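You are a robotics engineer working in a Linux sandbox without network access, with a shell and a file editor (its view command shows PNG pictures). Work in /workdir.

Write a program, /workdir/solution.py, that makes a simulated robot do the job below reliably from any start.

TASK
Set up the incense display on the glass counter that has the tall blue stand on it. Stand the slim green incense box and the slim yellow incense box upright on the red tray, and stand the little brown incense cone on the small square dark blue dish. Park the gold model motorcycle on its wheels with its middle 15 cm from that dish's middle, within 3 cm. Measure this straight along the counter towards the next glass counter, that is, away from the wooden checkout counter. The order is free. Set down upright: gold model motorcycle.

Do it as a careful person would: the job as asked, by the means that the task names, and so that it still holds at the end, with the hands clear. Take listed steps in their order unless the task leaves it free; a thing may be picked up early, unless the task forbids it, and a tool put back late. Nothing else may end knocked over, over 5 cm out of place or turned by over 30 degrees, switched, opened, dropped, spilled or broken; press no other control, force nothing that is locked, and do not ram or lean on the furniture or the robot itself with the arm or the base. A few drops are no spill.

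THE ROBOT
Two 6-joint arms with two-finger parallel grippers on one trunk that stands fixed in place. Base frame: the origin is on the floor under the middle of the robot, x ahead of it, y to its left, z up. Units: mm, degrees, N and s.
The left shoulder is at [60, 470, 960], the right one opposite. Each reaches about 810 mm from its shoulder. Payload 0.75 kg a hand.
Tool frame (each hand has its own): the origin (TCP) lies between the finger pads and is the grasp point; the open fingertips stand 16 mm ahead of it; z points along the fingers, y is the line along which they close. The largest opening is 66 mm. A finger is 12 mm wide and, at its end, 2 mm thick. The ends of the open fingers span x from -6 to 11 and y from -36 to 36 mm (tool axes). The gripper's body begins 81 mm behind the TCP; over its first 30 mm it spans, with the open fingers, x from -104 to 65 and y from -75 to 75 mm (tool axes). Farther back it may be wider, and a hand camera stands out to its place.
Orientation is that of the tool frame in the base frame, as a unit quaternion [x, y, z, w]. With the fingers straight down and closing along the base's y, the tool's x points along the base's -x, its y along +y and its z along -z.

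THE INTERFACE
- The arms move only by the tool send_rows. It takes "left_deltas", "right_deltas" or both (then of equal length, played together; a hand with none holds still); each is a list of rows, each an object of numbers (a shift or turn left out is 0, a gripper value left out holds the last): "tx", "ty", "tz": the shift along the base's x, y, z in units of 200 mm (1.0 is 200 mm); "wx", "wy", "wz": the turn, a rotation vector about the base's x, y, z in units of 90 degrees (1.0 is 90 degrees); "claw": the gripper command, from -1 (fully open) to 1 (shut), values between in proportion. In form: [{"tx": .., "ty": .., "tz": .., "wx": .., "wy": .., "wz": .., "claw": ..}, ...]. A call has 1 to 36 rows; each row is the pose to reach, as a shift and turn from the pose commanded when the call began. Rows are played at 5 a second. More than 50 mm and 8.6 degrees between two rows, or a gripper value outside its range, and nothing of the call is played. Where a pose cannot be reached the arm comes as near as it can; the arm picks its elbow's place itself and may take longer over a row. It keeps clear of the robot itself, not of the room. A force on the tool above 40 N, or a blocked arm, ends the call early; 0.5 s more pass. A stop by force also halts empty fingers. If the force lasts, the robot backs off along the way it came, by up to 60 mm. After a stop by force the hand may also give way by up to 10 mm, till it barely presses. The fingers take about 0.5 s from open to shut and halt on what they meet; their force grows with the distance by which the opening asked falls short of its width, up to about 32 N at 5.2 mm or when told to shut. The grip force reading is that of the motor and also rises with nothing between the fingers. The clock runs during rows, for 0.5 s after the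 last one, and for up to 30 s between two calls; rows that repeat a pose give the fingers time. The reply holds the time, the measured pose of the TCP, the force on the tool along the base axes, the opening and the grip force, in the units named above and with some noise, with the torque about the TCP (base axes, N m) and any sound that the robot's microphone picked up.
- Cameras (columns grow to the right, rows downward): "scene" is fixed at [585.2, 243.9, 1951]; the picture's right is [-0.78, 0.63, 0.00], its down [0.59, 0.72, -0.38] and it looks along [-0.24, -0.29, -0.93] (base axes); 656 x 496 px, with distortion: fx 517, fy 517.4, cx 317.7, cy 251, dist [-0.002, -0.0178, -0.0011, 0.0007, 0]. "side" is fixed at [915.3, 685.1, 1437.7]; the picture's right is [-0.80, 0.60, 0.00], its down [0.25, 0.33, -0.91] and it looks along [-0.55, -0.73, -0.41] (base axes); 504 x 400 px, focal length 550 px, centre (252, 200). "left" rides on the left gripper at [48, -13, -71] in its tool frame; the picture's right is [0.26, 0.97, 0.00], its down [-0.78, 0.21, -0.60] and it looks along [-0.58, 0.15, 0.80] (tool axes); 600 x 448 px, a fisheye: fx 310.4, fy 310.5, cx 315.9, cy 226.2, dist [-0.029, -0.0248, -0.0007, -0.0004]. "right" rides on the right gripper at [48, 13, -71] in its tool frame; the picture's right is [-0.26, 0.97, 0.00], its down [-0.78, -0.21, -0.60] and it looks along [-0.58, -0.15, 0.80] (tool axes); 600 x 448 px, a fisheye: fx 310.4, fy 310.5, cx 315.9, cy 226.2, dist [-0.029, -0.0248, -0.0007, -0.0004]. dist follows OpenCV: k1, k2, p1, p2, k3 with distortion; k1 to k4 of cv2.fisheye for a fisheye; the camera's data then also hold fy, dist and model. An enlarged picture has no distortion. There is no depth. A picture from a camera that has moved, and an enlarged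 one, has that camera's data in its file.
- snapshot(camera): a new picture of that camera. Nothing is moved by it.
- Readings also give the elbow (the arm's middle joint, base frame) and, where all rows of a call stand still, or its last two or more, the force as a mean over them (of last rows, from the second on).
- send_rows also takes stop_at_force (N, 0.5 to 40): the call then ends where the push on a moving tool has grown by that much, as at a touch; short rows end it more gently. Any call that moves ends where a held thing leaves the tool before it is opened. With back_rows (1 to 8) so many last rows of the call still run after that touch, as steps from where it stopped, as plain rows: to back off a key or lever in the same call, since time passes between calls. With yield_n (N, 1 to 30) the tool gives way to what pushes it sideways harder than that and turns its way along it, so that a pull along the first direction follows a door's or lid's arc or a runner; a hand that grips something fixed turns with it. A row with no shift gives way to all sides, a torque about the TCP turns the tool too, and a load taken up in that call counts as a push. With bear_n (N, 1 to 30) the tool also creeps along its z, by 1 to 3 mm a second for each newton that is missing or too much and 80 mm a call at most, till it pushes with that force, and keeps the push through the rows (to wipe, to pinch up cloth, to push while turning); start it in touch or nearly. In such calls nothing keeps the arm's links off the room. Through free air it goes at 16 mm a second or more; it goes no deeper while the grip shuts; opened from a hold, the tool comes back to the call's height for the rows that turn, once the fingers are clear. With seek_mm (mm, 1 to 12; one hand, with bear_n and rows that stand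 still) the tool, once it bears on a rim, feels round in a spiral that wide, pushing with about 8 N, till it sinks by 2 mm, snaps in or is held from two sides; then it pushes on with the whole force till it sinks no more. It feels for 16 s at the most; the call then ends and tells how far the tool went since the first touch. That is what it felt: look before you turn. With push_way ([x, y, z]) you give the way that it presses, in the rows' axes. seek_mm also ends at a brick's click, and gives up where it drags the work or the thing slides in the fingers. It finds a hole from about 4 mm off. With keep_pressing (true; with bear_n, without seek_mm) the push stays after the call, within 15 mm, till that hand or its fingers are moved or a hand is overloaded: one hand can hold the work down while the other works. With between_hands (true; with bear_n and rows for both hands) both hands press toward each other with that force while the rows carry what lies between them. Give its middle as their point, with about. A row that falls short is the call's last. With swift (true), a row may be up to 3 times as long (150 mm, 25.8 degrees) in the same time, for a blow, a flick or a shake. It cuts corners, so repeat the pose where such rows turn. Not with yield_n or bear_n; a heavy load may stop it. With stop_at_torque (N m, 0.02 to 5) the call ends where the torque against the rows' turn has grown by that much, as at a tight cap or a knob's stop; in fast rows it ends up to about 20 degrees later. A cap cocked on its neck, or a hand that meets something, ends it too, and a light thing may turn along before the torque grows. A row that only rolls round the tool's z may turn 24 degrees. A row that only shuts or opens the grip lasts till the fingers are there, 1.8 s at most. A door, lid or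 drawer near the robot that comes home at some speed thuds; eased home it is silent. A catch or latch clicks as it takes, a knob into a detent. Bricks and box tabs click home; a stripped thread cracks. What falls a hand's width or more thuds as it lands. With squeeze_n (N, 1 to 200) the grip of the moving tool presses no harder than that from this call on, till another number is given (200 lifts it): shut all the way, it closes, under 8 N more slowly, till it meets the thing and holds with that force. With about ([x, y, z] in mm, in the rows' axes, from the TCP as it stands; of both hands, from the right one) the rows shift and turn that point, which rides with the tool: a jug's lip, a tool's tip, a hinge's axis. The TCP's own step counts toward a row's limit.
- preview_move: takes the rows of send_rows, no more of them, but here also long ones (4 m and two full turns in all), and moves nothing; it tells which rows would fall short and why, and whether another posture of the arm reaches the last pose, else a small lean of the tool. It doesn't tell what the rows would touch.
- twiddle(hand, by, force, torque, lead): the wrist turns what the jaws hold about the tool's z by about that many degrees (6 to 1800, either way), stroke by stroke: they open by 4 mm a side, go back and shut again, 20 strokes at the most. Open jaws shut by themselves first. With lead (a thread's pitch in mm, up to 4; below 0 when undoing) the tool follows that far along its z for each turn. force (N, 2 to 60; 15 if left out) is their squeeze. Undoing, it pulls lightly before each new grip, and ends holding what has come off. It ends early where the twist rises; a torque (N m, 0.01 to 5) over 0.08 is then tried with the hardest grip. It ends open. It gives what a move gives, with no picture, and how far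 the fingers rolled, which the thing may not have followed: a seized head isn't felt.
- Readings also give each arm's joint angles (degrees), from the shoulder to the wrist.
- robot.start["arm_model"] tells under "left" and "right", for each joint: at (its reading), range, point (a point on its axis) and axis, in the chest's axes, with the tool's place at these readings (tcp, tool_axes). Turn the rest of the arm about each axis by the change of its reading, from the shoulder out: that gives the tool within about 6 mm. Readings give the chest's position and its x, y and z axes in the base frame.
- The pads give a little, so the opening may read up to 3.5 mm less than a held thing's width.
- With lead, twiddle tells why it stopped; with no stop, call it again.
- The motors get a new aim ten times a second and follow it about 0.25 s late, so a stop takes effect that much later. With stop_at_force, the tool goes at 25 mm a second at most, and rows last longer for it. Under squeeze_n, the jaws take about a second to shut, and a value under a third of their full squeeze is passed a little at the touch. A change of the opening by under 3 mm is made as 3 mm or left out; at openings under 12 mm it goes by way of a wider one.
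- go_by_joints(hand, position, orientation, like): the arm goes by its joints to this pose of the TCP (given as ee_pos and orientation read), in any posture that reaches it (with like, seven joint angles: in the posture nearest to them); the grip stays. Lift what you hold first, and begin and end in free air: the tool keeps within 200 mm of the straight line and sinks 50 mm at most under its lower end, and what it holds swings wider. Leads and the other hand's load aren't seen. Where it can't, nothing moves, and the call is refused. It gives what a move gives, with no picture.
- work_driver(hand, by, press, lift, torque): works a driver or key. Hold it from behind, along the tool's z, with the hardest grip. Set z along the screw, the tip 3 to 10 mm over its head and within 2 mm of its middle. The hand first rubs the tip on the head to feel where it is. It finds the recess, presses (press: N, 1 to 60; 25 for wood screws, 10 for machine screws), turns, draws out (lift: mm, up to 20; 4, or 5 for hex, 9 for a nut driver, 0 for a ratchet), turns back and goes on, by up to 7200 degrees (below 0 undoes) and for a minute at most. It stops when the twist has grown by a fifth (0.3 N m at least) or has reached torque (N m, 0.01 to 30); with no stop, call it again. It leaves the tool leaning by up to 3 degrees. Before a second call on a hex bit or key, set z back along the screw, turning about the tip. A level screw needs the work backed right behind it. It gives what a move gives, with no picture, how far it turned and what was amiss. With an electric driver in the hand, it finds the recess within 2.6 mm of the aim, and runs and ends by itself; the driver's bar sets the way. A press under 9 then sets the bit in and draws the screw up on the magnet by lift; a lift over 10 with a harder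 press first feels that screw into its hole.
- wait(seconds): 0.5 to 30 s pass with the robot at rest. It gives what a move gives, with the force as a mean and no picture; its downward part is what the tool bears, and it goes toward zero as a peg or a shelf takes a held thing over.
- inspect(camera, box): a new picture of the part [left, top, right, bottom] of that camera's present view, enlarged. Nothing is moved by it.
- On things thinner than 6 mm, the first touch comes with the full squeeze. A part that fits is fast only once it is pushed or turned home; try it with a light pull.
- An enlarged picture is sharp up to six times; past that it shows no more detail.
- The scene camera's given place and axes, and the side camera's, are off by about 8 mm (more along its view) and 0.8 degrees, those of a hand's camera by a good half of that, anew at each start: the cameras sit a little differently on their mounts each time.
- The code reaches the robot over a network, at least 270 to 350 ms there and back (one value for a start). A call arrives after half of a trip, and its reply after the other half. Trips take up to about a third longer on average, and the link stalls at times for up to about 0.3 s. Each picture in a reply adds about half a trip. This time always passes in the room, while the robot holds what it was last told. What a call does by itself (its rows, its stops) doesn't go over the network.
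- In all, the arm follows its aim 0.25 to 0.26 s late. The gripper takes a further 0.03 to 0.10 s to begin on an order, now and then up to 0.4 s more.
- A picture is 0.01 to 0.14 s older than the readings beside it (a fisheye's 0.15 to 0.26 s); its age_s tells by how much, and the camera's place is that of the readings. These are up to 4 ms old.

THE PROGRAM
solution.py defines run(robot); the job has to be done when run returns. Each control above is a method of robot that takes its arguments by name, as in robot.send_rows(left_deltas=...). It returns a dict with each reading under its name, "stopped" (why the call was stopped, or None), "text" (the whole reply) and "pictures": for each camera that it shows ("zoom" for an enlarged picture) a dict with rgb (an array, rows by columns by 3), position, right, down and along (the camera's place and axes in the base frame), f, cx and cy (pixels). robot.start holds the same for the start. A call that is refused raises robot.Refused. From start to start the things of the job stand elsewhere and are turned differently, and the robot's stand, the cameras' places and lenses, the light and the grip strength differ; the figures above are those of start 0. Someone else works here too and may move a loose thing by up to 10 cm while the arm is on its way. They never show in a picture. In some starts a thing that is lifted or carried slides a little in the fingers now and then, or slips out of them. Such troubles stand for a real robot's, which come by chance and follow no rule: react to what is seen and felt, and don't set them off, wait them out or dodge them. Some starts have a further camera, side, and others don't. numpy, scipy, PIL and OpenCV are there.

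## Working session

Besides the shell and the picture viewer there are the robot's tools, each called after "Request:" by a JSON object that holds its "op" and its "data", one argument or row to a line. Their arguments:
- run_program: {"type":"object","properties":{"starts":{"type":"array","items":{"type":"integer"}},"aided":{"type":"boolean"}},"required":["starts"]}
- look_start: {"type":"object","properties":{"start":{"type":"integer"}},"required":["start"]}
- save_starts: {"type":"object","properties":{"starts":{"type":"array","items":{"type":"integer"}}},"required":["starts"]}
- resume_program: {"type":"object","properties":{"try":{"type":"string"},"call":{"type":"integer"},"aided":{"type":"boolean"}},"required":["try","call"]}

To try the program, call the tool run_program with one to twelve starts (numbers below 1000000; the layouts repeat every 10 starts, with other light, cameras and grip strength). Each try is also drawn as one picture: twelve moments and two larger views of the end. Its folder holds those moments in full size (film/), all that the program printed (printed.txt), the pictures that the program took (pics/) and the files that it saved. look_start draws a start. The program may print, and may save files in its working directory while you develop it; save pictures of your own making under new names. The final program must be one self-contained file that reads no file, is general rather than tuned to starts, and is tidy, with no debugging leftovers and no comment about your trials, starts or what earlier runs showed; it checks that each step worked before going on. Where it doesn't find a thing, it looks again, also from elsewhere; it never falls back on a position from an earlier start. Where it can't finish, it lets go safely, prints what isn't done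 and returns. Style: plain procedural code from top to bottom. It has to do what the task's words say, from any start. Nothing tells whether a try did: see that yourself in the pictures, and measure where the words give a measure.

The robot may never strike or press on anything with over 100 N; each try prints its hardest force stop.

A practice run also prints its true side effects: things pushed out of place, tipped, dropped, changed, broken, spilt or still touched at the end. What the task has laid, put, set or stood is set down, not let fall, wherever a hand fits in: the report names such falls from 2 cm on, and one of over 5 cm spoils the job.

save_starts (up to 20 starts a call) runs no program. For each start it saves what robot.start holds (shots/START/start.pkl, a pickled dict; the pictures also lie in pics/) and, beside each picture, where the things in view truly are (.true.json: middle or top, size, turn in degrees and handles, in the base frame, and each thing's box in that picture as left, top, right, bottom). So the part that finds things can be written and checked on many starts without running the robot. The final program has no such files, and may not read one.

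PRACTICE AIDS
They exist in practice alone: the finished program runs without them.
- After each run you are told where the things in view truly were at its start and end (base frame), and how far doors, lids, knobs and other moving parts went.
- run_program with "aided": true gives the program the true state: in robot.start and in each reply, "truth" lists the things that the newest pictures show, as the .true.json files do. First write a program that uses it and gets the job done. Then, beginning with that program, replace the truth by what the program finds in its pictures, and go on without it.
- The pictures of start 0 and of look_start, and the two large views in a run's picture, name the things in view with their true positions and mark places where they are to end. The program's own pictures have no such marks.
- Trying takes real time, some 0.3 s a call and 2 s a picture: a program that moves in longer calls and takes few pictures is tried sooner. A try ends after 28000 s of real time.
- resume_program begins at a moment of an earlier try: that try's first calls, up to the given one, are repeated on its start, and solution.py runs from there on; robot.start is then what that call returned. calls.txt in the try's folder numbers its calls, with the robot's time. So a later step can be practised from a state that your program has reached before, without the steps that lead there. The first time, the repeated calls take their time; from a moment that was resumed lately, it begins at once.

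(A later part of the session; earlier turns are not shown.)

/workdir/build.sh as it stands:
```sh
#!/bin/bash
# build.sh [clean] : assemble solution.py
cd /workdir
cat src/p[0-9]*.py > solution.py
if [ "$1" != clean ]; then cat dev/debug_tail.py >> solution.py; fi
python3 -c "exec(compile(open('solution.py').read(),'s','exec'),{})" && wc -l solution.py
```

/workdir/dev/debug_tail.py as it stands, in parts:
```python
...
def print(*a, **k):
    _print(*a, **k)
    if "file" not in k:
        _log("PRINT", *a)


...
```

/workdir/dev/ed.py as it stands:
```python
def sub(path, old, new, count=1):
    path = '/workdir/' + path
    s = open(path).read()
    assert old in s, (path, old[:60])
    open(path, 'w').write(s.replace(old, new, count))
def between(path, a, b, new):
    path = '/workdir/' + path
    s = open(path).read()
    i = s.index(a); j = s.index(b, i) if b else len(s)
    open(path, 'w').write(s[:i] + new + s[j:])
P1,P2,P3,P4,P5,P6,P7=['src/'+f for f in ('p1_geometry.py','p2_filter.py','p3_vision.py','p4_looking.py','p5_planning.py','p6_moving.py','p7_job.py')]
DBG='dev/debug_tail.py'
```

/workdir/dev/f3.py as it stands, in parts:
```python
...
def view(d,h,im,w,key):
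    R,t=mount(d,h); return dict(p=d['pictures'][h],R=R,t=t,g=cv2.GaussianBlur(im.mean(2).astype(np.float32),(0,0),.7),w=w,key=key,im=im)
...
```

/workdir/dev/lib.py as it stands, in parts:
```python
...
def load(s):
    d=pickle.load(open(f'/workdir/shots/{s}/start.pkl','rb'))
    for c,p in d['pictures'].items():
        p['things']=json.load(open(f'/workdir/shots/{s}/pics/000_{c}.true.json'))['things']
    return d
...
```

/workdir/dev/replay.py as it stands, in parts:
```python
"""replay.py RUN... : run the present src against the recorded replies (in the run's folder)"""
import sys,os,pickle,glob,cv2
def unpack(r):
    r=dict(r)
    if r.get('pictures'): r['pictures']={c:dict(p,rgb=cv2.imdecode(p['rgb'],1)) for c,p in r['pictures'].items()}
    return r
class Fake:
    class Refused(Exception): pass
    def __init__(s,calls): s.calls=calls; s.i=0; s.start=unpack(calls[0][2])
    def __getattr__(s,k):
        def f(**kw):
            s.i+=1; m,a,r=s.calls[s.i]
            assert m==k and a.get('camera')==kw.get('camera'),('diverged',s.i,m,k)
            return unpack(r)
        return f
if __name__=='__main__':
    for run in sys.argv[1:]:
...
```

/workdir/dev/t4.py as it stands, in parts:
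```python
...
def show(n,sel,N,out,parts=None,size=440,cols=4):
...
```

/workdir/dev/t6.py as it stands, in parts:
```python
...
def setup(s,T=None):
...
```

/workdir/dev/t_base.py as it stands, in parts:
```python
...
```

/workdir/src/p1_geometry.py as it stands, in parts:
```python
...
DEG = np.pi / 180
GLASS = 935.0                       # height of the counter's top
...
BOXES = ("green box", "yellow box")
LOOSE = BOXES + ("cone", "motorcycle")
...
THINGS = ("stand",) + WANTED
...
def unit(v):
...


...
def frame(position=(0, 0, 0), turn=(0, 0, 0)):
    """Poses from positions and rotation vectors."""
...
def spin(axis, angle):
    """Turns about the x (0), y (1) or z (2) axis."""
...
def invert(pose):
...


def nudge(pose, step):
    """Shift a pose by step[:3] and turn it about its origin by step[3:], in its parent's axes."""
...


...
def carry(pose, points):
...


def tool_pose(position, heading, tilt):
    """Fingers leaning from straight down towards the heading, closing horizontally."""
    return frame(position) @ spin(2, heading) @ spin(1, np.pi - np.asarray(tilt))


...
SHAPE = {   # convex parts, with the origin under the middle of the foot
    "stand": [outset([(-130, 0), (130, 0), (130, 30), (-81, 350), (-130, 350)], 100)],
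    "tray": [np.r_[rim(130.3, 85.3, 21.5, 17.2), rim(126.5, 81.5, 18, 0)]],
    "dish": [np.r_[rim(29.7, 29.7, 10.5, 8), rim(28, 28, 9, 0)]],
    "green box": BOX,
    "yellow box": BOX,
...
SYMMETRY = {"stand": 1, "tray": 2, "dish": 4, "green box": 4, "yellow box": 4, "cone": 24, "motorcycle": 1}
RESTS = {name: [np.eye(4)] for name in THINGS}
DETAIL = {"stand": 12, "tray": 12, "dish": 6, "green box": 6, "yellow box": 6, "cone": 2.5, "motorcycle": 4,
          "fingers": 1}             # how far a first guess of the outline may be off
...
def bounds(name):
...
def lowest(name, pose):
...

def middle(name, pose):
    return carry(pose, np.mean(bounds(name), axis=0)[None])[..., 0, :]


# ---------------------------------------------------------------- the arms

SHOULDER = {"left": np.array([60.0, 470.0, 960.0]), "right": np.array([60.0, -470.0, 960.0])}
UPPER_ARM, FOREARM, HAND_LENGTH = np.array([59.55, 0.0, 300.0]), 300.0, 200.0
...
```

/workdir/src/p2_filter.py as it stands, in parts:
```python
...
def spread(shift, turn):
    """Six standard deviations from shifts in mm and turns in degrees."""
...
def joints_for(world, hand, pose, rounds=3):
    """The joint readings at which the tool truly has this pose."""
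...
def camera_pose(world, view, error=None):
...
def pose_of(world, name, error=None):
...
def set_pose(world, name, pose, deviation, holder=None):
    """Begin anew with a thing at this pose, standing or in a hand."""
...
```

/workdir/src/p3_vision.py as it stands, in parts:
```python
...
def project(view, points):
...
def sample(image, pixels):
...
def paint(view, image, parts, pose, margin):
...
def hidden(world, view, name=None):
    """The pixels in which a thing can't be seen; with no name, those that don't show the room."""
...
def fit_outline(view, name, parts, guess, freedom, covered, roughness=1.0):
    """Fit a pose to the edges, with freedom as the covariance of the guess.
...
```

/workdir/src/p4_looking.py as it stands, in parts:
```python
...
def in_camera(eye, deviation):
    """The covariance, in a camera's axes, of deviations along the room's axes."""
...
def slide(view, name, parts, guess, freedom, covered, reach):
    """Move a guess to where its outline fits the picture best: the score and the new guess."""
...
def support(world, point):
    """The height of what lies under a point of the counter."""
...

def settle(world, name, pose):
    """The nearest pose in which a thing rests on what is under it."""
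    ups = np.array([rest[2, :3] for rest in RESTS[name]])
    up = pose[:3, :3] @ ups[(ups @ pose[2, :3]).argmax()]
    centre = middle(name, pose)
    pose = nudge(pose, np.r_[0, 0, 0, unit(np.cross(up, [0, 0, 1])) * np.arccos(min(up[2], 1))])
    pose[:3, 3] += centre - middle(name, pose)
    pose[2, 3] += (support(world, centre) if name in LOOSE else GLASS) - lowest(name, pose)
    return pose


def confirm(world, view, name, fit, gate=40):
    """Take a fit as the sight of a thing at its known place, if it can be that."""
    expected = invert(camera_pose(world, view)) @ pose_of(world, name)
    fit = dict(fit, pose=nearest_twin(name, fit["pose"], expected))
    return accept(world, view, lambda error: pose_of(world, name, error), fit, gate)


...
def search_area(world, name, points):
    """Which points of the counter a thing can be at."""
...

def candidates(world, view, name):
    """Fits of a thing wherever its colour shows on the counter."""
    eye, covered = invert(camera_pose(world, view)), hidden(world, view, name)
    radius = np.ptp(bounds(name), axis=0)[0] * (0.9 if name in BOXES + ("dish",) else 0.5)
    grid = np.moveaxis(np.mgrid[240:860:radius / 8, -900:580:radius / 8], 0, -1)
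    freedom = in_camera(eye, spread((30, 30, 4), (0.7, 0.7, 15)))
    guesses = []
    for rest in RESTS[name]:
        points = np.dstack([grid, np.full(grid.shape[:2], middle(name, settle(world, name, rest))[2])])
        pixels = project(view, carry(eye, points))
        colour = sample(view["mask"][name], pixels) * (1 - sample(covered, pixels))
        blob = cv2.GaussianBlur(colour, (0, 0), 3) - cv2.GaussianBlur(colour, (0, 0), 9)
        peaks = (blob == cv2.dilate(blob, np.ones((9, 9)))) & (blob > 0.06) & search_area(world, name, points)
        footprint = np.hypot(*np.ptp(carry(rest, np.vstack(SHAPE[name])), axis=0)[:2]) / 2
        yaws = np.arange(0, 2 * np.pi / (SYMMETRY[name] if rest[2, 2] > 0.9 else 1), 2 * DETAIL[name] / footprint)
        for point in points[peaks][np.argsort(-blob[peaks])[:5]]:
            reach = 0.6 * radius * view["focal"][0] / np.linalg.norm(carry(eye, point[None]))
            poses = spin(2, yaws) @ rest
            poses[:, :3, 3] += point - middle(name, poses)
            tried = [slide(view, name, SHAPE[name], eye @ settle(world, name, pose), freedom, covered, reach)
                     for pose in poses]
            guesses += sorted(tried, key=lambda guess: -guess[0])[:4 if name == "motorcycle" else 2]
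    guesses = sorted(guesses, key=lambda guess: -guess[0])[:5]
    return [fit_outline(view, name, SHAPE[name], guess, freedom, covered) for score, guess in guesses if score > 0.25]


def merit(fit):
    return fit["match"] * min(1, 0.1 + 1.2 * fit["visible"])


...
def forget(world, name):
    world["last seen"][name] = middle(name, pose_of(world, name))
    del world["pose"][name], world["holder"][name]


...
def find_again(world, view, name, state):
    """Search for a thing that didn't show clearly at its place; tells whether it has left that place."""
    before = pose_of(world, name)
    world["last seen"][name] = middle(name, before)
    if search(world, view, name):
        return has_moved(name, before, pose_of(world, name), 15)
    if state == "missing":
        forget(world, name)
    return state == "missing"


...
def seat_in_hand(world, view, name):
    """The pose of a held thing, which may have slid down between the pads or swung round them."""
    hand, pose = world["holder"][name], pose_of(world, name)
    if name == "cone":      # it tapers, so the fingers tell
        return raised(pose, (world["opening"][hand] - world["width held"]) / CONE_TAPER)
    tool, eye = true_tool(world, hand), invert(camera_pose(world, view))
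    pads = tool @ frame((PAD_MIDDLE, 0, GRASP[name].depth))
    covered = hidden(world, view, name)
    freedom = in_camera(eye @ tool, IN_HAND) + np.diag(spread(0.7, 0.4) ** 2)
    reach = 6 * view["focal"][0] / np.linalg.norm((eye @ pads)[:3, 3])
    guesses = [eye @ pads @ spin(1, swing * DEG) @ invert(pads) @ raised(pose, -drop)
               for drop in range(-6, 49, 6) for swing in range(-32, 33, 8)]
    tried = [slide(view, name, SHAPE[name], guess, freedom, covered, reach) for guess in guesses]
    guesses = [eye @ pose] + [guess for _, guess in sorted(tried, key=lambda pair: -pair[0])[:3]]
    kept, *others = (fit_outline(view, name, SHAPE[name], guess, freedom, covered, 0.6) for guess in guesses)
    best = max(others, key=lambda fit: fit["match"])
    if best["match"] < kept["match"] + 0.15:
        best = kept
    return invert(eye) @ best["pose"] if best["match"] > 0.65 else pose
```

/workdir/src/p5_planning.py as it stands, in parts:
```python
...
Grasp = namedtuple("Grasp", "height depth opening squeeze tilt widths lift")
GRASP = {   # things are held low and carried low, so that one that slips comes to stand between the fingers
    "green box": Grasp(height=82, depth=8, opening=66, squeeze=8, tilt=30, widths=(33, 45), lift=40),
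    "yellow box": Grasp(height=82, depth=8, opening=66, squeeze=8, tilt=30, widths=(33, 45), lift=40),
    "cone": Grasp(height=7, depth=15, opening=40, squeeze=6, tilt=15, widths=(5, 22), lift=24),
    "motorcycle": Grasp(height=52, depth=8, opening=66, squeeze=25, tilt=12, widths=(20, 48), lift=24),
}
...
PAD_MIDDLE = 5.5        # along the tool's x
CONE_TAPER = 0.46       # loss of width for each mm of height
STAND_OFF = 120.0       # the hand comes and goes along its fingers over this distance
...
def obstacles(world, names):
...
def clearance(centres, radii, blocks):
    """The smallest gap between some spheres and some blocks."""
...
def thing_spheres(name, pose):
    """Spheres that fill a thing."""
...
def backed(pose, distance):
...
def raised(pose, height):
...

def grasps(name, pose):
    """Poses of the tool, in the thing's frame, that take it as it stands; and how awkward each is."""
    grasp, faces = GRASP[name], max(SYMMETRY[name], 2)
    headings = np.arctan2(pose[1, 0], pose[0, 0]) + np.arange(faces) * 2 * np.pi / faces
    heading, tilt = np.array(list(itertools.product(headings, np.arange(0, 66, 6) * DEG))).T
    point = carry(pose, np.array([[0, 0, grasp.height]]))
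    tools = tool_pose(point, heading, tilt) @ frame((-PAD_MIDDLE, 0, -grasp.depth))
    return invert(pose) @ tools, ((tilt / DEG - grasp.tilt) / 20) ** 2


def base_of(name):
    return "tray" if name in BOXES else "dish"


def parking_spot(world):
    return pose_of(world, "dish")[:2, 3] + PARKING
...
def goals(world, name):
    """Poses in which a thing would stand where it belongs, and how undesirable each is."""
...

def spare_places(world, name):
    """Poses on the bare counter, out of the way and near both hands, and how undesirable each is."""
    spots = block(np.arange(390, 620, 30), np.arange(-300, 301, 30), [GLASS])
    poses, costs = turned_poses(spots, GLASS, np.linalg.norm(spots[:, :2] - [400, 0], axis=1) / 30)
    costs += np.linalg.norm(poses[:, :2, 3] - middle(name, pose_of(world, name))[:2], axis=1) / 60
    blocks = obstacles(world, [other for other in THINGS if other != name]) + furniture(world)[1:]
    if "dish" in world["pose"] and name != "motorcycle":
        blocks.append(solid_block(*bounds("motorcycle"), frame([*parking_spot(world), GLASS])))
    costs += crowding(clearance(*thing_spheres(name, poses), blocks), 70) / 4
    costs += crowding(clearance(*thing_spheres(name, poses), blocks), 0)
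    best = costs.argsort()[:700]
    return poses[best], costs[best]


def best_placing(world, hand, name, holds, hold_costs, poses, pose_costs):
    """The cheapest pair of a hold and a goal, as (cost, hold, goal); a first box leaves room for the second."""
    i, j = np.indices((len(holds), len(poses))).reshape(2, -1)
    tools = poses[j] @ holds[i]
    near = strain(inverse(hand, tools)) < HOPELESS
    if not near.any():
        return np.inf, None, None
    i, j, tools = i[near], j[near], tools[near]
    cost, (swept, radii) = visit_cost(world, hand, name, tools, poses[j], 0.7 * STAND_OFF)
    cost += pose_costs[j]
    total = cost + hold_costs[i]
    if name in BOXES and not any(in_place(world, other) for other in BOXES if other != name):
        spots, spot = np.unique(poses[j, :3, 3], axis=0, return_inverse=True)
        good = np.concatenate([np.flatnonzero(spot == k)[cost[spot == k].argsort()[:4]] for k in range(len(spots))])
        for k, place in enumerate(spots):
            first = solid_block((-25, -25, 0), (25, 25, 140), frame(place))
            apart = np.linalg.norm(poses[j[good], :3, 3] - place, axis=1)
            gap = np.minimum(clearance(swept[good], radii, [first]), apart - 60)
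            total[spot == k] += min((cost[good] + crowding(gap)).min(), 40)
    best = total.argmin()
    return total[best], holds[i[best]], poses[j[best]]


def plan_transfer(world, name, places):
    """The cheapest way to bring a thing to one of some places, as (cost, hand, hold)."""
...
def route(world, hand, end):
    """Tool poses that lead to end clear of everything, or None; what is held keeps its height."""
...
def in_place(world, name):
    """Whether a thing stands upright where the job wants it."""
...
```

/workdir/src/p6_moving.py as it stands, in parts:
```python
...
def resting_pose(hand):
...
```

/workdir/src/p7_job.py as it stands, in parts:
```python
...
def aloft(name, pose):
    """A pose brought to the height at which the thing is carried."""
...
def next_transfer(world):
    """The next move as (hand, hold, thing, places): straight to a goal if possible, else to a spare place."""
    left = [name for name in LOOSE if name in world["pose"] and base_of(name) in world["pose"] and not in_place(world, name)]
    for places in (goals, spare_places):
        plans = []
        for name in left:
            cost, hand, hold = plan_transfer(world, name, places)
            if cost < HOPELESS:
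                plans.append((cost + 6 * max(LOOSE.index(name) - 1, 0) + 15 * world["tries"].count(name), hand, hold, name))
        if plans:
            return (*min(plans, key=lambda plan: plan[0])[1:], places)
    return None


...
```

```bash
cd /workdir && ls runs | tail -30; ls runs/011_start14 | head -20; cat runs/011_start14/printed.txt; awk '$1>=125 && $1<=150' runs/011_start14/log.txt | cut -c1-170; cat dev/rec.py; cat dev/t6.py; cat dev/summ.py
```

```text
005_start0
005_start13
006_start2
007_start0
007_start16
007_start3
008_start0
009_start1
009_start2
009_start3
009_start4
009_start5
009_start6
009_start7
009_start8
009_start9
010_start1
010_start12
010_start14
010_start15
010_start17
010_start18
010_start19
010_start6
011_start12
011_start14
011_start15
011_start2
011_start5
011_start6
calls.pkl
calls.txt
film
film.png
log.txt
o006_scene.jpg
o011_side.jpg
o013_right.jpg
o015_right.jpg
o017_left.jpg
o019_left.jpg
o020_scene.jpg
o022_right.jpg
o023_scene.jpg
o025_right.jpg
o026_scene.jpg
o028_right.jpg
o029_scene.jpg
o033_right.jpg
o034_scene.jpg
The yellow box has slid in the fingers.
Trying again: stopped in row 7 (left hand): the held thing left the tool; the commanded pose is now the measured one
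The motorcycle has slid in the fingers.
Not in place: cone
calls 289, robot time 393, cpu 59
 125  192.5   opening left (40,) 40.0
 126  192.5   study left
 126  192.5       dish        seen    m0.96 v1.00 c0.85 e[1.6 0.8 0.4] y-0 t0/0 
 126  192.5       motorcycle  seen    m0.95 v0.62 c0.95 e[ 2.   0.7 -0.2] y0 t0/0 
 126  192.5       cone        seen    m1.00 v1.00 c0.83 e[2.3 0.5 0.6] y0 t0/0 
 127  192.5   study scene
 127  192.5       stand       seen    m0.56 v0.42 c0.76 e[1.  0.2 0. ] y-90 t0/0 
 127  192.5       tray        seen    m0.95 v0.99 c0.99 e[ 0.3  0.6 -0.3] y0 t0/0 
 127  192.5       dish        seen    m0.98 v1.00 c0.89 e[1.6 0.9 0.4] y-0 t0/0 
 127  192.5       green box   seen    m0.90 v1.00 c0.85 e[ 2.6  0.5 -0. ] y-1 t0/0 
 127  192.5       yellow box  seen    m0.93 v1.00 c0.86 e[2.  1.1 0.4] y-0 t0/0 
 127  192.5       motorcycle  seen    m0.89 v0.75 c0.85 e[ 1.9  0.7 -0.2] y0 t0/0 
 128  197.0     straight left miss [ 1.5  0.1 -0.5 -0.1  0.2  0.2]
 128  197.0   exactly left [ 367.4  167.6 1004.2] miss [ 1.5  0.1 -0.5 -0.1  0.2  0.2]
 129  197.0   study left
 129  197.0       dish        seen    m0.98 v1.00 c0.85 e[1.6 0.9 0.4] y-0 t0/0 
 129  197.0       motorcycle  seen    m0.91 v0.35 c0.96 e[ 1.9  0.7 -0.2] y0 t0/0 
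 129  197.0       cone        seen    m1.00 v1.00 c0.90 e[2.2 0.6 0.6] y0 t0/0 
 130  197.0   study scene
 130  197.0       stand       seen    m0.56 v0.42 c0.76 e[ 1.  0. -0.] y-90 t0/0 
 130  197.0       tray        seen    m0.94 v0.99 c0.99 e[ 0.3  0.6 -0.3] y0 t0/0 
 130  197.0       dish        seen    m0.98 v1.00 c0.90 e[1.6 0.9 0.4] y-0 t0/0 
 130  197.0       green box   seen    m0.90 v1.00 c0.85 e[ 2.6  0.5 -0. ] y-1 t0/0 
 130  197.0       yellow box  seen    m0.85 v1.00 c0.86 e[2.  1.1 0.4] y-0 t0/0 
 130  197.0       motorcycle  seen    m0.90 v0.91 c0.87 e[ 1.9  0.8 -0.2] y0 t0/0 
 131  200.8     straight left miss [ 0.1 -0.3 -0.3 -0.  -0.   0.1]
 131  200.8   exactly left [383.2 163.8 967.7] miss [ 0.1 -0.3 -0.3 -0.  -0.   0.1]
 132  200.8   study left
 132  200.8       dish        seen    m0.93 v1.00 c0.85 e[1.5 0.9 0.4] y-0 t0/0 
 132  200.8       cone        seen    m1.00 v1.00 c0.91 e[2.1 0.6 0.6] y0 t0/0 
 133  200.8   study scene
 133  200.8       stand       seen    m0.56 v0.42 c0.76  
 133  200.8       tray        seen    m0.95 v0.99 c0.99 e[ 0.2  0.6 -0.3] y0 t0/0 
 133  200.8       dish        seen    m0.96 v1.00 c0.90 e[1.5 0.9 0.4] y-0 t0/0 
 133  200.8       green box   seen    m0.89 v1.00 c0.85 e[ 2.5  0.5 -0. ] y-1 t0/0 
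 133  200.8       yellow box  seen    m0.86 v1.00 c0.86 e[1.9 1.1 0.4] y-0 t0/0 
 133  200.8       motorcycle  seen    m0.91 v1.00 c0.87 e[ 1.8  0.8 -0.2] y0 t0/0 
 134  203.6     straight left miss [-0.9  0.1  1.4  0.1 -0.4  0.4]
 134  203.6   exactly left [387.1 162.9 958.6] miss [-0.9  0.1  1.4  0.1 -0.4  0.4]
 135  206.4   opening left (0, 6) 15.0
 135  206.4 PUT_DOWN left cone
 136  208.6     straight left miss [-0.   1.4 -0.6  0.2 -0.2 -0.1]
 136  208.6   exactly left [388.5 164.6 980.6] miss [-0.   1.4 -0.6  0.2 -0.2 -0.1]
 137  208.6   seat cone [ 0.   0.  -0.7  0.   0.   0. ] w14.7 low 24 e[ 1.6  1.1 -1.2] y0 t0/1
 137  208.6   study left
 137  208.6       dish        seen    m0.95 v0.51 c0.87 e[1.5 0.9 0.4] y-0 t0/0 
 138  208.6   study scene
 138  208.6       stand       seen    m0.56 v0.42 c0.75  
 138  208.6       tray        seen    m0.95 v0.99 c0.99 e[ 0.1  0.6 -0.3] y0 t0/0 
 138  208.6       dish        seen    m0.96 v1.00 c0.89 e[1.5 1.  0.4] y-0 t0/0 
 138  208.6       green box   seen    m0.90 v1.00 c0.85 e[ 2.4  0.5 -0. ] y-1 t0/0 
 138  208.6       yellow box  seen    m0.89 v1.00 c0.86 e[1.9 1.1 0.4] y-0 t0/0 
 138  208.6       motorcycle  seen    m0.92 v0.98 c0.87 e[ 1.8  0.9 -0.2] y0 t0/0 
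 139  213.3    STOPPED stopped in row 7 (left hand): the held thing left the tool; the commanded pose is now the measured one
 139  213.3 PRINT Trying again: stopped in row 7 (left hand): the held thing left the tool; the commanded pose is now the measured one
 140  214.7   opening left (24.0,) 24.0
 141  217.9     straight left miss [-1.   0.1  4.5 -0.1 -0.5 -0.1]
 142  219.5   opening left (66,) 65.8
 143  219.5   study scene
 143  219.5       stand       unclear m0.53 v0.42 c0.77 e[ 0.8 -0.  -0. ] y-90 t0/0 
 143  219.5       tray        seen    m0.95 v0.99 c0.99 e[ 0.1  0.6 -0.3] y0 t0/0 
 143  219.5       dish        seen    m0.96 v1.00 c0.89 e[1.5 1.  0.4] y-0 t0/0 
 143  219.5       green box   seen    m0.89 v1.00 c0.85 e[ 2.4  0.6 -0. ] y-1 t0/0 
 143  219.5       yellow box  seen    m0.88 v1.00 c0.87 e[1.9 1.1 0.4] y-0 t0/0 
 143  219.5       motorcycle  seen    m0.87 v0.60 c0.84 e[ 1.8  0.9 -0.2] y0 t0/0 
 148  219.5   search scene cone False  
 149  228.1   round left [ 175.  430. 1160.] miss [-0.9  1.4 -0.8 -0.1  0.1  0. ] w65.8
 149  228.1   opening right (66,) 66.0
 149  228.1 LOOK_AROUND
 150  228.1   study scene
 150  228.1       stand       unclear m0.53 v0.42 c0.77 e[ 0.8  0.  -0. ] y-90 t0/0 
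 150  228.1       tray        seen    m0.95 v0.99 c0.99  
 150  228.1       dish        seen    m0.98 v1.00 c0.89  
 150  228.1       green box   seen    m0.89 v1.00 c0.85 e[ 2.4  0.6 -0. ] y-1 t0/0 
 150  228.1       yellow box  seen    m0.88 v1.00 c0.87 e[1.9 1.1 0.4] y-0 t0/0 
 150  228.1       motorcycle  seen    m0.91 v1.00 c0.87 e[ 1.8  0.9 -0.2] y0 t0/0 
from t_base import *
from replay import unpack
import copy
def records(run,cams=None):
    calls=pickle.load(open(f'/workdir/runs/{run}/calls.pkl','rb'))
    for r in pickle.load(open(f'/workdir/runs/{run}/studies.pkl','rb')):
        if cams and r['camera'] not in cams: continue
        pics=unpack(calls[r['n']][2])['pictures']
        r['picture']=pics.get(r['camera'],pics.get('zoom')); r['run']=run
        yield r
def view_of(r): return make_view(r['world'],r['camera'],r['picture'])
def runs(*pre): return sorted([d for d in os.listdir('/workdir/runs') if d[:3] in pre],key=lambda d:(d[:3],int(d[9:])))
from t_base import *
def setup(s,T=None):
    d=load(s); w=new_world(types.SimpleNamespace(start=d)); T=T or true_poses(s); w['tries']=[]
    for n in T: set_pose(w,n,T[n],spread(.4,.1))
    for h in HANDS: w['joints'][h]=inverse(h,resting_pose(h))
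    return w
def ht(T): return '%4.0f/%2.0f'%(np.arctan2(-T[0,1],T[1,1])/DEG,np.arccos(-T[2,2])/DEG)
def simulate(w,say=print):
    notes=[]
    for k in range(8):
        t0=time.time(); tr=next_transfer(w); t1=time.time()
        if not tr: break
        h,hold,n,places=tr; w['tries'].append(n)
        c=plan_transfer(w,n,places)[0]
        a=pose_of(w,n)@hold; R=[]
        def go(T):
            r=route(w,h,T); R.append('None' if r is None else '%.0f/%.0f'%(np.linalg.norm(np.diff(r[:,:3,3],axis=0),axis=1).sum(),r[:,2,3].max()-max(r[0,2,3],r[-1,2,3])))
            w['joints'][h]=joints_for(w,h,T)
        go(backed(a,STAND_OFF)); w['joints'][h]=joints_for(w,h,a); set_pose(w,n,pose_of(w,n),np.zeros(6),h)
        w['joints'][h]=joints_for(w,h,raised(a,GRASP[n].lift))
        c2,_,goal=best_placing(w,h,n,hold[None],np.zeros(1),*places(w,n)); b=goal@hold
        go(aloft(n,goal)@hold); set_pose(w,n,goal,spread(.4,.1)); w['joints'][h]=joints_for(w,h,backed(b,84)); go(resting_pose(h))
        say('  %-11s %5s cost %5.1f'%(n,h,c),ht(a),ht(b),goal[:2,3],joints_for(w,h,b)[1:5]/DEG,R,places.__name__,'%.1fs %.1fs'%(t1-t0,time.time()-t1))
        if 'None' in R: notes.append('noroute%d '%R.index('None')+n)
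        if places is not goals: notes.append('spare '+n)
        elif c>40: notes.append('cost%.0f %s'%(c,n))
    return notes+['UNDONE '+n for n in LOOSE if not in_place(w,n)]
if __name__=='__main__':
  for h in HANDS: print(inverse(h,resting_pose(h))/DEG,*[inverse(h,p)/DEG for p in lookout_poses(h)])
  for s in range(10):
    print('layout',s); print(simulate(setup(s)))
"""summ.py NNN : one block per run with the notable events"""
import sys,re,os
sys.path.insert(0,'/workdir/dev')
for run in sorted([d for d in os.listdir('/workdir/runs') if d[:3] in sys.argv[1:]],key=lambda d:(d[:3],int(d[9:]))):
    print('==',run); target=''; first=True
    for l in open(f'/workdir/runs/{run}/log.txt'):
        t=re.sub(r' +',' ',l.strip()); p=t.split(' '); t=' '.join([p[0]]+p[2:])
        if 'study' in t: cam=p[-1]
        if 'PLAN' in t: first=False; target=re.search(r'(left|right) (.*) hold',t); target=target.group(2) if target else 'zzz'
        if any(k in t for k in('STOP','TEXT','Error')) or 'search' in t and (not first or 'False' in t and 'stand' not in t) or 'FINGERS' in t and float(p[4])<.85: print(' ',t[:150])
        elif ('unclear' in t or 'missing' in t) and not first and (target in t or cam=='scene'): print(' ',cam,t[:110])
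```

```bash
cd /workdir && cat dev/u4.py; cat dev/t_base.py; cat dev/replay.py; cat runs/011_start14/calls.txt | sed -n 120,180p | cut -c1-200; ls runs/011_start14/film
```

```text
from rec import *
import re
src=''.join(open(f).read() for f in sorted(glob.glob('/workdir/src/p[0-9]*.py')))
alt=sys.argv[1]

S={n:[] for n in THINGS}
for run in runs('008','009'):
    R=list(records(run,('scene',)))
    for r in (R[1],R[len(R)//2],R[-1]):
        w=r['world']; w['last seen']={}; v=view_of(r)
        if any(w['holder'].values()): continue
        for n in THINGS:
            if n not in w['pose'] or run[-1]=='1' and n=='motorcycle': continue
            T=pose_of(w,n); w2=copy.deepcopy(w); del w2['pose'][n]
            t0=time.time(); c=sorted(candidates(w2,v,n),key=lambda f:-merit(f))
            E=[np.linalg.norm(middle(n,camera_pose(w,v)@f['pose'])-middle(n,T))<(70 if n=='stand' else 25) for f in c]
            g=max([merit(f) for f,e in zip(c,E) if e],default=0); b=max([merit(f) for f,e in zip(c,E) if not e],default=0)
            S[n].append((g,b,time.time()-t0))
np.set_printoptions(precision=2)
for n,a in S.items():
    a=np.array(a); print('%-11s'%n,len(a),'good',np.sort(a[:,0])[:6],'bad',np.sort(a[:,1])[-4:],'t %.1f'%a[:,2].mean())
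import sys,types,pickle,time,glob,json
sys.path.insert(0,'/workdir/dev')
from lib import load,truth,STARTS
from mont import mont
import os
exec(compile(''.join(open(f).read() for f in sorted(glob.glob('/workdir/src/p[0-9]*.py'))),'core','exec'))
np.set_printoptions(precision=1,suppress=True,linewidth=170)
KEY={'green box':'green','yellow box':'yellow','cone':'cone','dish':'dish','tray':'tray','motorcycle':'bike'}
STAND={0:(590,-470),1:(590,-370),2:(540,-520),3:(590,-470),4:(540,-320),5:(590,-470),6:(540,-620),7:(540,-420),8:(540,-420),9:(540,-420)}
def true_poses(s):
    T=truth(s); o={n:frame([*T[k][:2],935],[0,0,(T[k][2]+(180 if k=='bike' else 0))*DEG]) for n,k in KEY.items() if k in T}
    o['stand']=frame([*STAND[s%10],935]); return o
def drawn(view,items,sc=1):
    im=np.clip(view['image'][...,::-1],0,1)**.75; im=cv2.resize((im*255).astype(np.uint8),None,fx=sc,fy=sc)
    for parts,pose,col in items:
        if carry(pose,np.vstack(parts))[:,2].min()<0: continue
        for a in (outline(view,parts,pose,120)[1]+.5)*sc-.5: cv2.circle(im,(int(a[0]*16),int(a[1]*16)),10,col,-1,cv2.LINE_AA,4)
    return im
"""replay.py RUN... : run the present src against the recorded replies (in the run's folder)"""
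import sys,os,pickle,glob,cv2
def unpack(r):
    r=dict(r)
    if r.get('pictures'): r['pictures']={c:dict(p,rgb=cv2.imdecode(p['rgb'],1)) for c,p in r['pictures'].items()}
    return r
class Fake:
    class Refused(Exception): pass
    def __init__(s,calls): s.calls=calls; s.i=0; s.start=unpack(calls[0][2])
    def __getattr__(s,k):
        def f(**kw):
            s.i+=1; m,a,r=s.calls[s.i]
            assert m==k and a.get('camera')==kw.get('camera'),('diverged',s.i,m,k)
            return unpack(r)
        return f
if __name__=='__main__':
    for run in sys.argv[1:]:
        src=''.join(open(f).read() for f in sorted(glob.glob('/workdir/src/p[0-9]*.py')))+open('/workdir/dev/debug_tail.py').read()
        os.chdir('/workdir/runs/'+run); g={}; exec(compile(src,'s','exec'),g); g['_D']['save']=False
        g['run'](Fake(pickle.load(open('calls.pkl','rb'))))
120 175.9 s send_rows
121 179.1 s send_rows
122 185.8 s send_rows
123 186.0 s snapshot
124 191.1 s send_rows
125 192.5 s send_rows
126 192.8 s snapshot
127 193.4 s snapshot
128 197.0 s send_rows
129 197.3 s snapshot
130 197.9 s snapshot
131 200.8 s send_rows
132 201.1 s snapshot
133 201.7 s snapshot
134 203.6 s send_rows
135 206.4 s send_rows
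136 208.6 s send_rows
137 208.9 s snapshot
138 209.5 s snapshot
139 213.3 s send_rows
140 214.7 s send_rows
141 217.9 s send_rows
142 219.5 s send_rows
143 219.8 s snapshot
144 220.7 s inspect
145 221.3 s inspect
146 221.9 s inspect
147 222.5 s inspect
148 223.2 s inspect
149 228.1 s send_rows
150 228.4 s snapshot
151 229.2 s inspect
152 229.8 s inspect
153 230.4 s inspect
154 231.1 s inspect
155 231.7 s snapshot
156 232.4 s inspect
157 236.5 s send_rows
158 236.8 s snapshot
159 240.2 s send_rows
160 240.5 s snapshot
161 241.2 s snapshot
162 242.1 s inspect
163 242.7 s inspect
164 243.3 s inspect
165 244.0 s inspect
166 244.6 s inspect
167 249.8 s send_rows
168 254.4 s send_rows
169 254.7 s snapshot
170 258.0 s send_rows
171 258.3 s snapshot
172 259.1 s snapshot
173 259.9 s inspect
174 260.6 s inspect
175 261.2 s inspect
176 261.8 s inspect
177 262.4 s inspect
178 268.1 s send_rows
179 272.4 s send_rows
180 272.7 s snapshot
00_0s.png
01_42s.png
02_72s.png
03_107s.png
04_140s.png
05_168s.png
06_209s.png
07_254s.png
08_281s.png
09_312s.png
10_345s.png
11_394s.png
```

```bash
cd /workdir && cp -r src src_v3 && cd dev && cat > e1.py <<'EOF'
from ed import *
sub(P1,'''RESTS = {name: [np.eye(4)] for name in THINGS}
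''','''LYING = {"green box": 90 * DEG, "yellow box": 90 * DEG, "cone": 103 * DEG}     # the tilt of a thing on its side
''')
sub(P1,'''def tool_pose(position, heading, tilt):''','''def tilt_of(pose):
    return np.arccos(np.clip(pose[2, 2], -1, 1))


def leaning(pose, tilt):
    """A pose turned about a level axis till its z axis has that tilt."""
    return nudge(pose, np.r_[0, 0, 0, unit(np.cross([0, 0, 1], pose[:3, 2])) * (tilt - tilt_of(pose))])


def tool_pose(position, heading, tilt):''')
sub(P1,'''def middle(name, pose):
    return carry(pose, np.mean(bounds(name), axis=0)[None])[..., 0, :]
''','''def middle(name, pose):
    return carry(pose, np.mean(bounds(name), axis=0)[None])[..., 0, :]


def lies(name, pose):
    return name in LYING and tilt_of(pose) > 45 * DEG
''')
between(P4,'def settle(','def confirm(','''def settle(world, name, pose):
    """The nearest pose in which a thing rests on what is under it."""
    centre = middle(name, pose)
    pose = leaning(pose, LYING[name] if lies(name, pose) else 0)
    pose[:3, 3] += centre - middle(name, pose)
    pose[2, 3] += (support(world, centre) if name in LOOSE else GLASS) - lowest(name, pose)
    return pose


''')
between(P4,'def candidates(','def merit(','''def patches(world, view, name, height, radius):
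    """The points over the counter at which the clearest patches of a thing's colour show."""
    grid = np.moveaxis(np.mgrid[240:860:radius / 8, -900:580:radius / 8], 0, -1)
    points = np.dstack([grid, np.full(grid.shape[:2], height)])
    eye, others = invert(camera_pose(world, view)), np.zeros_like(view["mask"][name])
    for other in set(LOOSE).intersection(world["pose"]) - {name}:
        paint(view, others, SHAPE[other], eye @ pose_of(world, other), 3)
    colour = view["mask"][name] * (1 - hidden(world, view, name)) * (1 - 0.8 * others)
    colour = sample(colour, project(view, carry(eye, points)))
    blob = cv2.GaussianBlur(colour, (0, 0), 3) - cv2.GaussianBlur(colour, (0, 0), 9)
    peaks = (blob == cv2.dilate(blob, np.ones((9, 9)))) & (blob > 0.06) & search_area(world, name, points)
    return points[peaks][np.argsort(-blob[peaks])[:5]]


def fits_at_tilt(world, view, name, tilt):
    """Fits of a standing or lying thing wherever its colour shows on the counter."""
    eye, covered = invert(camera_pose(world, view)), hidden(world, view, name)
    freedom = in_camera(eye, spread((30, 30, 4), (0.7, 0.7, 15)))
    rest = settle(world, name, spin(1, tilt))
    size = np.ptp(carry(rest, np.vstack(SHAPE[name])), axis=0)
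    radius = size[0] * (0.9 if name in BOXES + ("dish",) and not tilt else 0.5)
    yaws = np.arange(0, 2 * np.pi / (1 if tilt else SYMMETRY[name]), 4 * DETAIL[name] / np.hypot(*size[:2]))
    guesses = []
    for point in patches(world, view, name, middle(name, rest)[2], radius):
        reach = 0.6 * radius * view["focal"][0] / np.linalg.norm(carry(eye, point[None]))
        poses = spin(2, yaws) @ rest
        poses[:, :3, 3] += point - middle(name, poses)
        if tilt and name in BOXES:      # its ends look alike; the foot is the one nearer to where it stood
            poses = poses[poses[:, :2, 2] @ (point - world["last seen"][name])[:2] >= 0]
        tried = [slide(view, name, SHAPE[name], eye @ settle(world, name, pose), freedom, covered, reach)
                 for pose in poses]
        guesses += sorted(tried, key=lambda guess: -guess[0])[:4 if name == "motorcycle" else 2]
    guesses = sorted(guesses, key=lambda guess: -guess[0])[:5]
    return [fit_outline(view, name, SHAPE[name], guess, freedom, covered) for score, guess in guesses if score > 0.25]


def candidates(world, view, name):
    """Fits of a thing anywhere in a view; one that has left its place may have fallen over."""
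    fits = fits_at_tilt(world, view, name, 0)
    if name in LYING and name in world["last seen"]:
        fits += [dict(fit, match=0.9 * fit["match"]) for fit in fits_at_tilt(world, view, name, LYING[name])]
    return fits


''')
sub(P4,'''    world["last seen"][name] = middle(name, pose_of(world, name))
    del''','''    world["last seen"][name] = pose_of(world, name)[:3, 3]
    del''')
sub(P4,'''    world["last seen"][name] = middle(name, before)
''','''    world["last seen"][name] = before[:3, 3]
''')
sub(P4,'''        return raised(pose, (world["opening"][hand] - world["width held"]) / CONE_TAPER)''','''        return pose @ frame((0, 0, (world["opening"][hand] - world["width held"]) / CONE_TAPER))''')
sub(P5,'''Grasp(height=7, depth=15, opening=40, squeeze=6, tilt=15, widths=(5, 22), lift=24)''','''Grasp(height=9, depth=13, opening=40, squeeze=6, tilt=15, widths=(5, 22), lift=38)''')
between(P5,'def grasps(','def base_of(','''def grasps(name, pose):
    """Poses of the tool, in the thing's frame, that take it as it stands or lies; and how awkward each is."""
    grasp = GRASP[name]
    if lies(name, pose):
        lengthwise, faces, tilts = pose[:2, 2], 2, np.arange(-42, 56, 4)
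    else:
        lengthwise, faces, tilts = pose[:2, 0], max(SYMMETRY[name], 2), np.arange(0, 66, 6)
    headings = np.arctan2(lengthwise[1], lengthwise[0]) + np.arange(faces) * 2 * np.pi / faces
    heading, tilt = np.array(list(itertools.product(headings, tilts))).T
    point = carry(pose, np.array([[0, 0, grasp.height]]))
    tools = tool_pose(point, heading, tilt * DEG) @ frame((-PAD_MIDDLE, 0, -grasp.depth))
    return invert(pose) @ tools, ((tilt - grasp.tilt) / 20) ** 2


''')
sub(P5,'''    best = costs.argsort()[:700]
    return poses[best], costs[best]
''','''    best = costs.argsort()[:700]
    return poses[best], costs[best]


def tilted_places(world, name, tilts):
    """The spare places, with a thing leaning by these angles the way that it leans now."""
    spots, costs = spare_places(world, name)
    pose = pose_of(world, name)
    poses = spots[:, None] @ spin(2, -np.arctan2(pose[1, 2], pose[0, 2])) @ [leaning(pose, tilt) for tilt in tilts]
    poses[..., :3, 3] += spots[:, None, :3, 3] - middle(name, poses)
    poses[..., 2, 3] += GLASS - lowest(name, poses)
    return poses.reshape(-1, 4, 4), np.repeat(costs, len(tilts))


def righting_places(world, name):
    """Spare places at which a lying cone is let go steeply enough to drop onto its base."""
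    poses, costs = tilted_places(world, name, np.array([12, 18, 24] if name == "cone" else [0]) * DEG)
    return poses, costs + 60 * (1 - poses[:, 2, 2])


def turning_places(world, name):
    """Spare places at which a thing lies with its top towards the robot, to be stood up from there."""
    poses, costs = tilted_places(world, name, [LYING[name]])
    return poses, costs + 40 * (1 + poses[:, 0, 2])
''')
EOF
python3 e1.py && cd .. && ./build.sh && grep -n "cone" runs/011_start14/log.txt | tail -3; python3 - <<'EOF'
import pickle
c=pickle.load(open('/workdir/runs/011_start14/calls.pkl','rb'))
for i in (150,171):
    for t in c[i][2]['truth'] if isinstance(c[i][2]['truth'],list) else [c[i][2]['truth']]:
        if 'cone' in str(t.get('name')): print(i,t)
EOF
```

```text
1635 solution.py
764: 282  383.3   search right cone False  
773: 288  383.3   search scene cone False  
776: 289  393.4 PRINT Not in place: cone
150 {'name': 'incense cone', 'centre': [388.0, 161.0, 940.0], 'size': [18.0, 18.0, 32.0], 'yaw': -74.0, 'tilt': 101, 'foot_top_z': [925.0, 955.0]}
150 {'name': 'cone carton', 'centre': [360.0, -600.0, 1107.0], 'size': [200.0, 130.0, 115.0], 'yaw': 92.0, 'tilt': 0, 'foot_top_z': [1050.0, 1165.0]}
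150 {'name': 'cone carton', 'centre': [360.0, -600.0, 992.0], 'size': [200.0, 130.0, 115.0], 'yaw': 92.0, 'tilt': 0, 'foot_top_z': [935.0, 1050.0]}
171 {'name': 'incense cone', 'centre': [388.0, 161.0, 940.0], 'size': [18.0, 18.0, 32.0], 'yaw': -74.0, 'tilt': 101, 'foot_top_z': [925.0, 955.0]}
```

```bash
cd /workdir/dev && cat > e2.py <<'EOF'
from ed import *
sub(P1,'"cone": 103 * DEG','"cone": 102 * DEG')
sub(P5,'''def spare_places(world, name):
    """Poses on the bare counter,''','''def free_spots(world, name):
    """Upright poses on the bare counter,''')
between(P5,'def tilted_places(','def best_placing(','''def tilted_spots(world, name, tilts):
    """The free spots, with a thing leaning by these angles to the side that it leans to now."""
    spots, costs = free_spots(world, name)
    pose = pose_of(world, name)
    poses = spots[:, None] @ spin(2, -np.arctan2(pose[1, 2], pose[0, 2])) @ [leaning(pose, tilt) for tilt in tilts]
    poses[..., :3, 3] += spots[:, None, :3, 3] - middle(name, poses)
    poses[..., 2, 3] += GLASS - lowest(name, poses)
    return poses.reshape(-1, 4, 4), np.repeat(costs, len(tilts))


def spare_places(world, name):
    """Poses in which to stand a thing for a while; a cone that is let go leaning drops onto its base."""
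    if name != "cone" or tilt_of(pose_of(world, name)) < 9 * DEG:
        return free_spots(world, name)
    poses, costs = tilted_spots(world, name, np.array([12, 18, 24]) * DEG)
    return poses, costs + 60 * (1 - poses[:, 2, 2])


def turning_places(world, name):
    """Poses in which to lay a fallen thing with its top towards the robot, to stand it up from there."""
    if not lies(name, pose_of(world, name)):
        return np.zeros((0, 4, 4)), np.zeros(0)
    poses, costs = tilted_spots(world, name, [LYING[name]])
    return poses, costs + 40 * (1 + poses[:, 0, 2])


''')
sub(P7,'for places in (goals, spare_places):','for places in (goals, spare_places, turning_places):')
EOF
python3 e2.py && cat > t8.py <<'EOF'
from t6 import *
name=sys.argv[1].replace('_',' '); N=int(sys.argv[2]); rng=np.random.default_rng(int(sys.argv[3]) if len(sys.argv)>3 else 0)
def sim(w,say):
    notes=[]
    for k in range(6):
        t0=time.time(); tr=next_transfer(w); t1=time.time()
        if not tr: break
        h,hold,n,places=tr; w['tries'].append(n)
        c=plan_transfer(w,n,places)[0]
        a=pose_of(w,n)@hold; R=[]
        def go(T):
            r=route(w,h,T); R.append('None' if r is None else '%.0f'%(np.linalg.norm(np.diff(r[:,:3,3],axis=0),axis=1).sum()))
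            w['joints'][h]=joints_for(w,h,T); return r
        go(backed(a,STAND_OFF)); w['joints'][h]=joints_for(w,h,a); set_pose(w,n,pose_of(w,n),np.zeros(6),h)
        w['joints'][h]=joints_for(w,h,aloft(n,pose_of(w,n))@hold)
        c2,_,goal=best_placing(w,h,n,hold[None],np.zeros(1),*places(w,n)); b=goal@hold
        r=go(aloft(n,goal)@hold); low=lowest(n,r@invert(hold)).min()-GLASS if r is not None else -1
        set_pose(w,n,settle(w,n,goal),spread(.4,.1)); w['joints'][h]=joints_for(w,h,backed(b,84)); go(resting_pose(h))
        def ht(T): 
            hd=np.arctan2(-T[0,1],T[1,1]); return '%4.0f/%3.0f'%(hd/DEG,np.arctan2(T[0,2]*np.cos(hd)+T[1,2]*np.sin(hd),-T[2,2])/DEG)
        say('  %-10s %5s c%5.1f'%(n,h,c),ht(a),ht(b),goal[:2,3].round(),'tilt %.0f low %.0f'%(tilt_of(goal)/DEG,low),R,places.__name__,'%.1fs'%(t1-t0))
        if 'None' in R: notes.append('noroute%d '%R.index('None')+n)
        notes.append(places.__name__[:5])
    return notes+['UNDONE '+n for n in LOOSE if not in_place(w,n)]
for i in range(N):
    s=i%10; w=setup(s); P0=pose_of(w,name)
    # finish the others
    for n in LOOSE:
        if n==name or name!='cone' and n not in BOXES or name=='cone' and n=='motorcycle' and i%2: continue
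        c,h,hold=plan_transfer(w,n,goals)
        if hold is not None: set_pose(w,n,best_placing(w,h,n,hold[None],np.zeros(1),*goals(w,n))[2],spread(.4,.1))
    if name!='cone':
        for n in ('cone','motorcycle'): w.setdefault('skip',[]).append(n)
    while True:
        f=rng.random()*.8; p=P0[:3,3]*(1-f)+pose_of(w,base_of(name))[:3,3]*f+np.r_[rng.normal(size=2)*15,0]
        phi=rng.random()*360
        P=settle(w,name,frame(p)@spin(2,phi*DEG)@spin(1,LYING[name])@spin(2,0 if name in BOXES else rng.random()*6))
        if clearance(*thing_spheres(name,P),obstacles(w,[n for n in THINGS if n!=name]))>2: break
    set_pose(w,name,P,spread(.4,.1))
    if name!='cone':
        for n in ('cone','motorcycle'):
            c,h,hold=plan_transfer(w,n,goals)
            if hold is not None: set_pose(w,n,best_placing(w,h,n,hold[None],np.zeros(1),*goals(w,n))[2],spread(.4,.1))
    print('layout',s,p[:2].round(),'phi %.0f'%phi); print('   ',sim(w,print),flush=True)
EOF
time python3 t8.py cone 12
```

```text
layout 0 [443. 158.] phi 6
  cone        left c  6.0    6/  2  180/  2 [405.  90.] tilt 102 low 38 ['402', '95', '426'] turning_places 4.4s
  cone        left c  7.1   -0/ 46  105/-44 [389.   3.] tilt 12 low 32 ['388', '76', '443'] spare_places 4.5s
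  cone        left c  0.0  -50/ 18  -30/ 18 [526. 130.] tilt 0 low 38 ['460', '191', '457'] goals 0.1s
    ['turni', 'spare', 'goals']
layout 1 [437.   7.] phi 12
  motorcycle  left c  9.2   -0/ 12   -0/ 12 [467. 236.] tilt 0 low 24 ['301', '99', '357'] goals 0.1s
  cone       right c 15.7   12/ 26  150/ 26 [403. -97.] tilt 102 low 38 ['503', '113', '453'] turning_places 2.4s
  cone        left c  7.0  -30/ 46  135/-44 [388. -28.] tilt 12 low -1 ['522', 'None', '469'] spare_places 6.2s
  cone        left c  0.0  -49/ 18  -45/ 18 [467.  86.] tilt 0 low 38 ['487', '140', '474'] goals 0.1s
    ['goals', 'turni', 'noroute1 cone', 'spare', 'goals']
layout 2 [322. 146.] phi 108
  cone        left c  8.6  -72/ 42  105/-42 [389.   5.] tilt 18 low 35 ['267', '810', '442'] spare_places 6.1s
  cone        left c  0.2  -50/ 24  -30/ 24 [547. 150.] tilt 0 low 38 ['447', '217', '452'] goals 0.1s
    ['spare', 'goals']
layout 3 [575.  81.] phi 233
  motorcycle  left c  3.1   -0/ 30   -0/ 30 [636. 281.] tilt 0 low 24 ['259', '194', '455'] goals 0.0s
    ['goals', 'UNDONE cone']
layout 4 [425. 149.] phi 247
  cone       right c  7.6   67/ 46 -150/-44 [387.  -2.] tilt 12 low 33 ['601', '149', '488'] spare_places 4.3s
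  cone        left c  0.2  -61/ 18  -30/ 18 [549. 164.] tilt 0 low 38 ['458', '231', '453'] goals 0.1s
    ['spare', 'goals']
layout 5 [414.  84.] phi 260
  motorcycle  left c  9.2   -0/ 12   -0/ 12 [455. 297.] tilt 0 low 24 ['323', '74', '316'] goals 0.1s
  cone       right c  6.6   80/ 46 -105/-44 [389.  -3.] tilt 12 low 35 ['493', '793', '442'] spare_places 3.9s
  cone        left c  0.0  -59/ 18  -45/ 18 [455. 147.] tilt 0 low 38 ['458', '161', '396'] goals 0.2s
    ['goals', 'spare', 'goals']
layout 6 [505. -45.] phi 336
    ['UNDONE cone']
layout 7 [453. 168.] phi 122
  motorcycle  left c 18.8   -0/ 18   -0/ 18 [599. 302.] tilt 0 low 24 ['250', '275', '435'] goals 0.0s
  cone        left c  8.8  -58/ 42  105/-42 [389.   5.] tilt 18 low 35 ['320', '918', '442'] spare_places 5.1s
  cone        left c  1.2  -60/ 36  -15/ 36 [599. 152.] tilt 0 low 38 ['424', '258', '478'] goals 0.1s
    ['goals', 'spare', 'goals']
layout 8 [514. 207.] phi 30
  cone        left c 14.7   30/ 26 -150/ 26 [403. 127.] tilt 102 low 38 ['406', '153', '408'] turning_places 3.9s
  cone       right c  7.4   30/ 46 -150/-44 [387.  -2.] tilt 12 low -1 ['546', 'None', '455'] spare_places 7.6s
  cone        left c  0.0  -59/ 18  -30/ 18 [549. 151.] tilt 0 low 38 ['458', '220', '461'] goals 0.1s
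    ['turni', 'noroute1 cone', 'spare', 'goals']
layout 9 [475. 122.] phi 21
  motorcycle  left c  0.3   -0/ 12   -0/ 12 [553. 282.] tilt 0 low 24 ['270', '127', '407'] goals 0.0s
  cone        left c 10.7   21/ 14 -165/ 14 [404. 124.] tilt 102 low 38 ['436', '92', '410'] turning_places 3.0s
  cone        left c  7.6   15/ 46  105/-44 [389.   3.] tilt 12 low 32 ['382', '107', '442'] spare_places 5.8s
  cone        left c  0.2  -49/ 24  -30/ 24 [553. 132.] tilt 0 low 38 ['447', '210', '469'] goals 0.1s
    ['goals', 'turni', 'spare', 'goals']
layout 0 [386. 173.] phi 83
  cone        left c  5.9   83/ -2  180/ -2 [405.  60.] tilt 102 low 38 ['338', '982', '449'] turning_places 4.0s
  cone       right c  6.5   -0/ 46 -105/-44 [389.  -3.] tilt 12 low 32 ['529', '74', '442'] spare_places 5.0s
  cone        left c  0.0  -57/ 18  -30/ 18 [526. 130.] tilt 0 low 38 ['458', '191', '457'] goals 0.1s
    ['turni', 'spare', 'goals']
layout 1 [389.  26.] phi 209
  motorcycle  left c  9.2   -0/ 12   -0/ 12 [467. 236.] tilt 0 low 24 ['301', '99', '357'] goals 0.1s
  cone       right c  6.0   29/ 42 -105/-42 [389.  -5.] tilt 18 low 33 ['455', '34', '456'] spare_places 3.2s
  cone        left c  0.0  -62/ 18  -45/ 18 [467.  86.] tilt 0 low 38 ['458', '116', '474'] goals 0.2s
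    ['goals', 'spare', 'goals']
real	2m50.342s
user	2m35.260s
sys	0m15.220s
```

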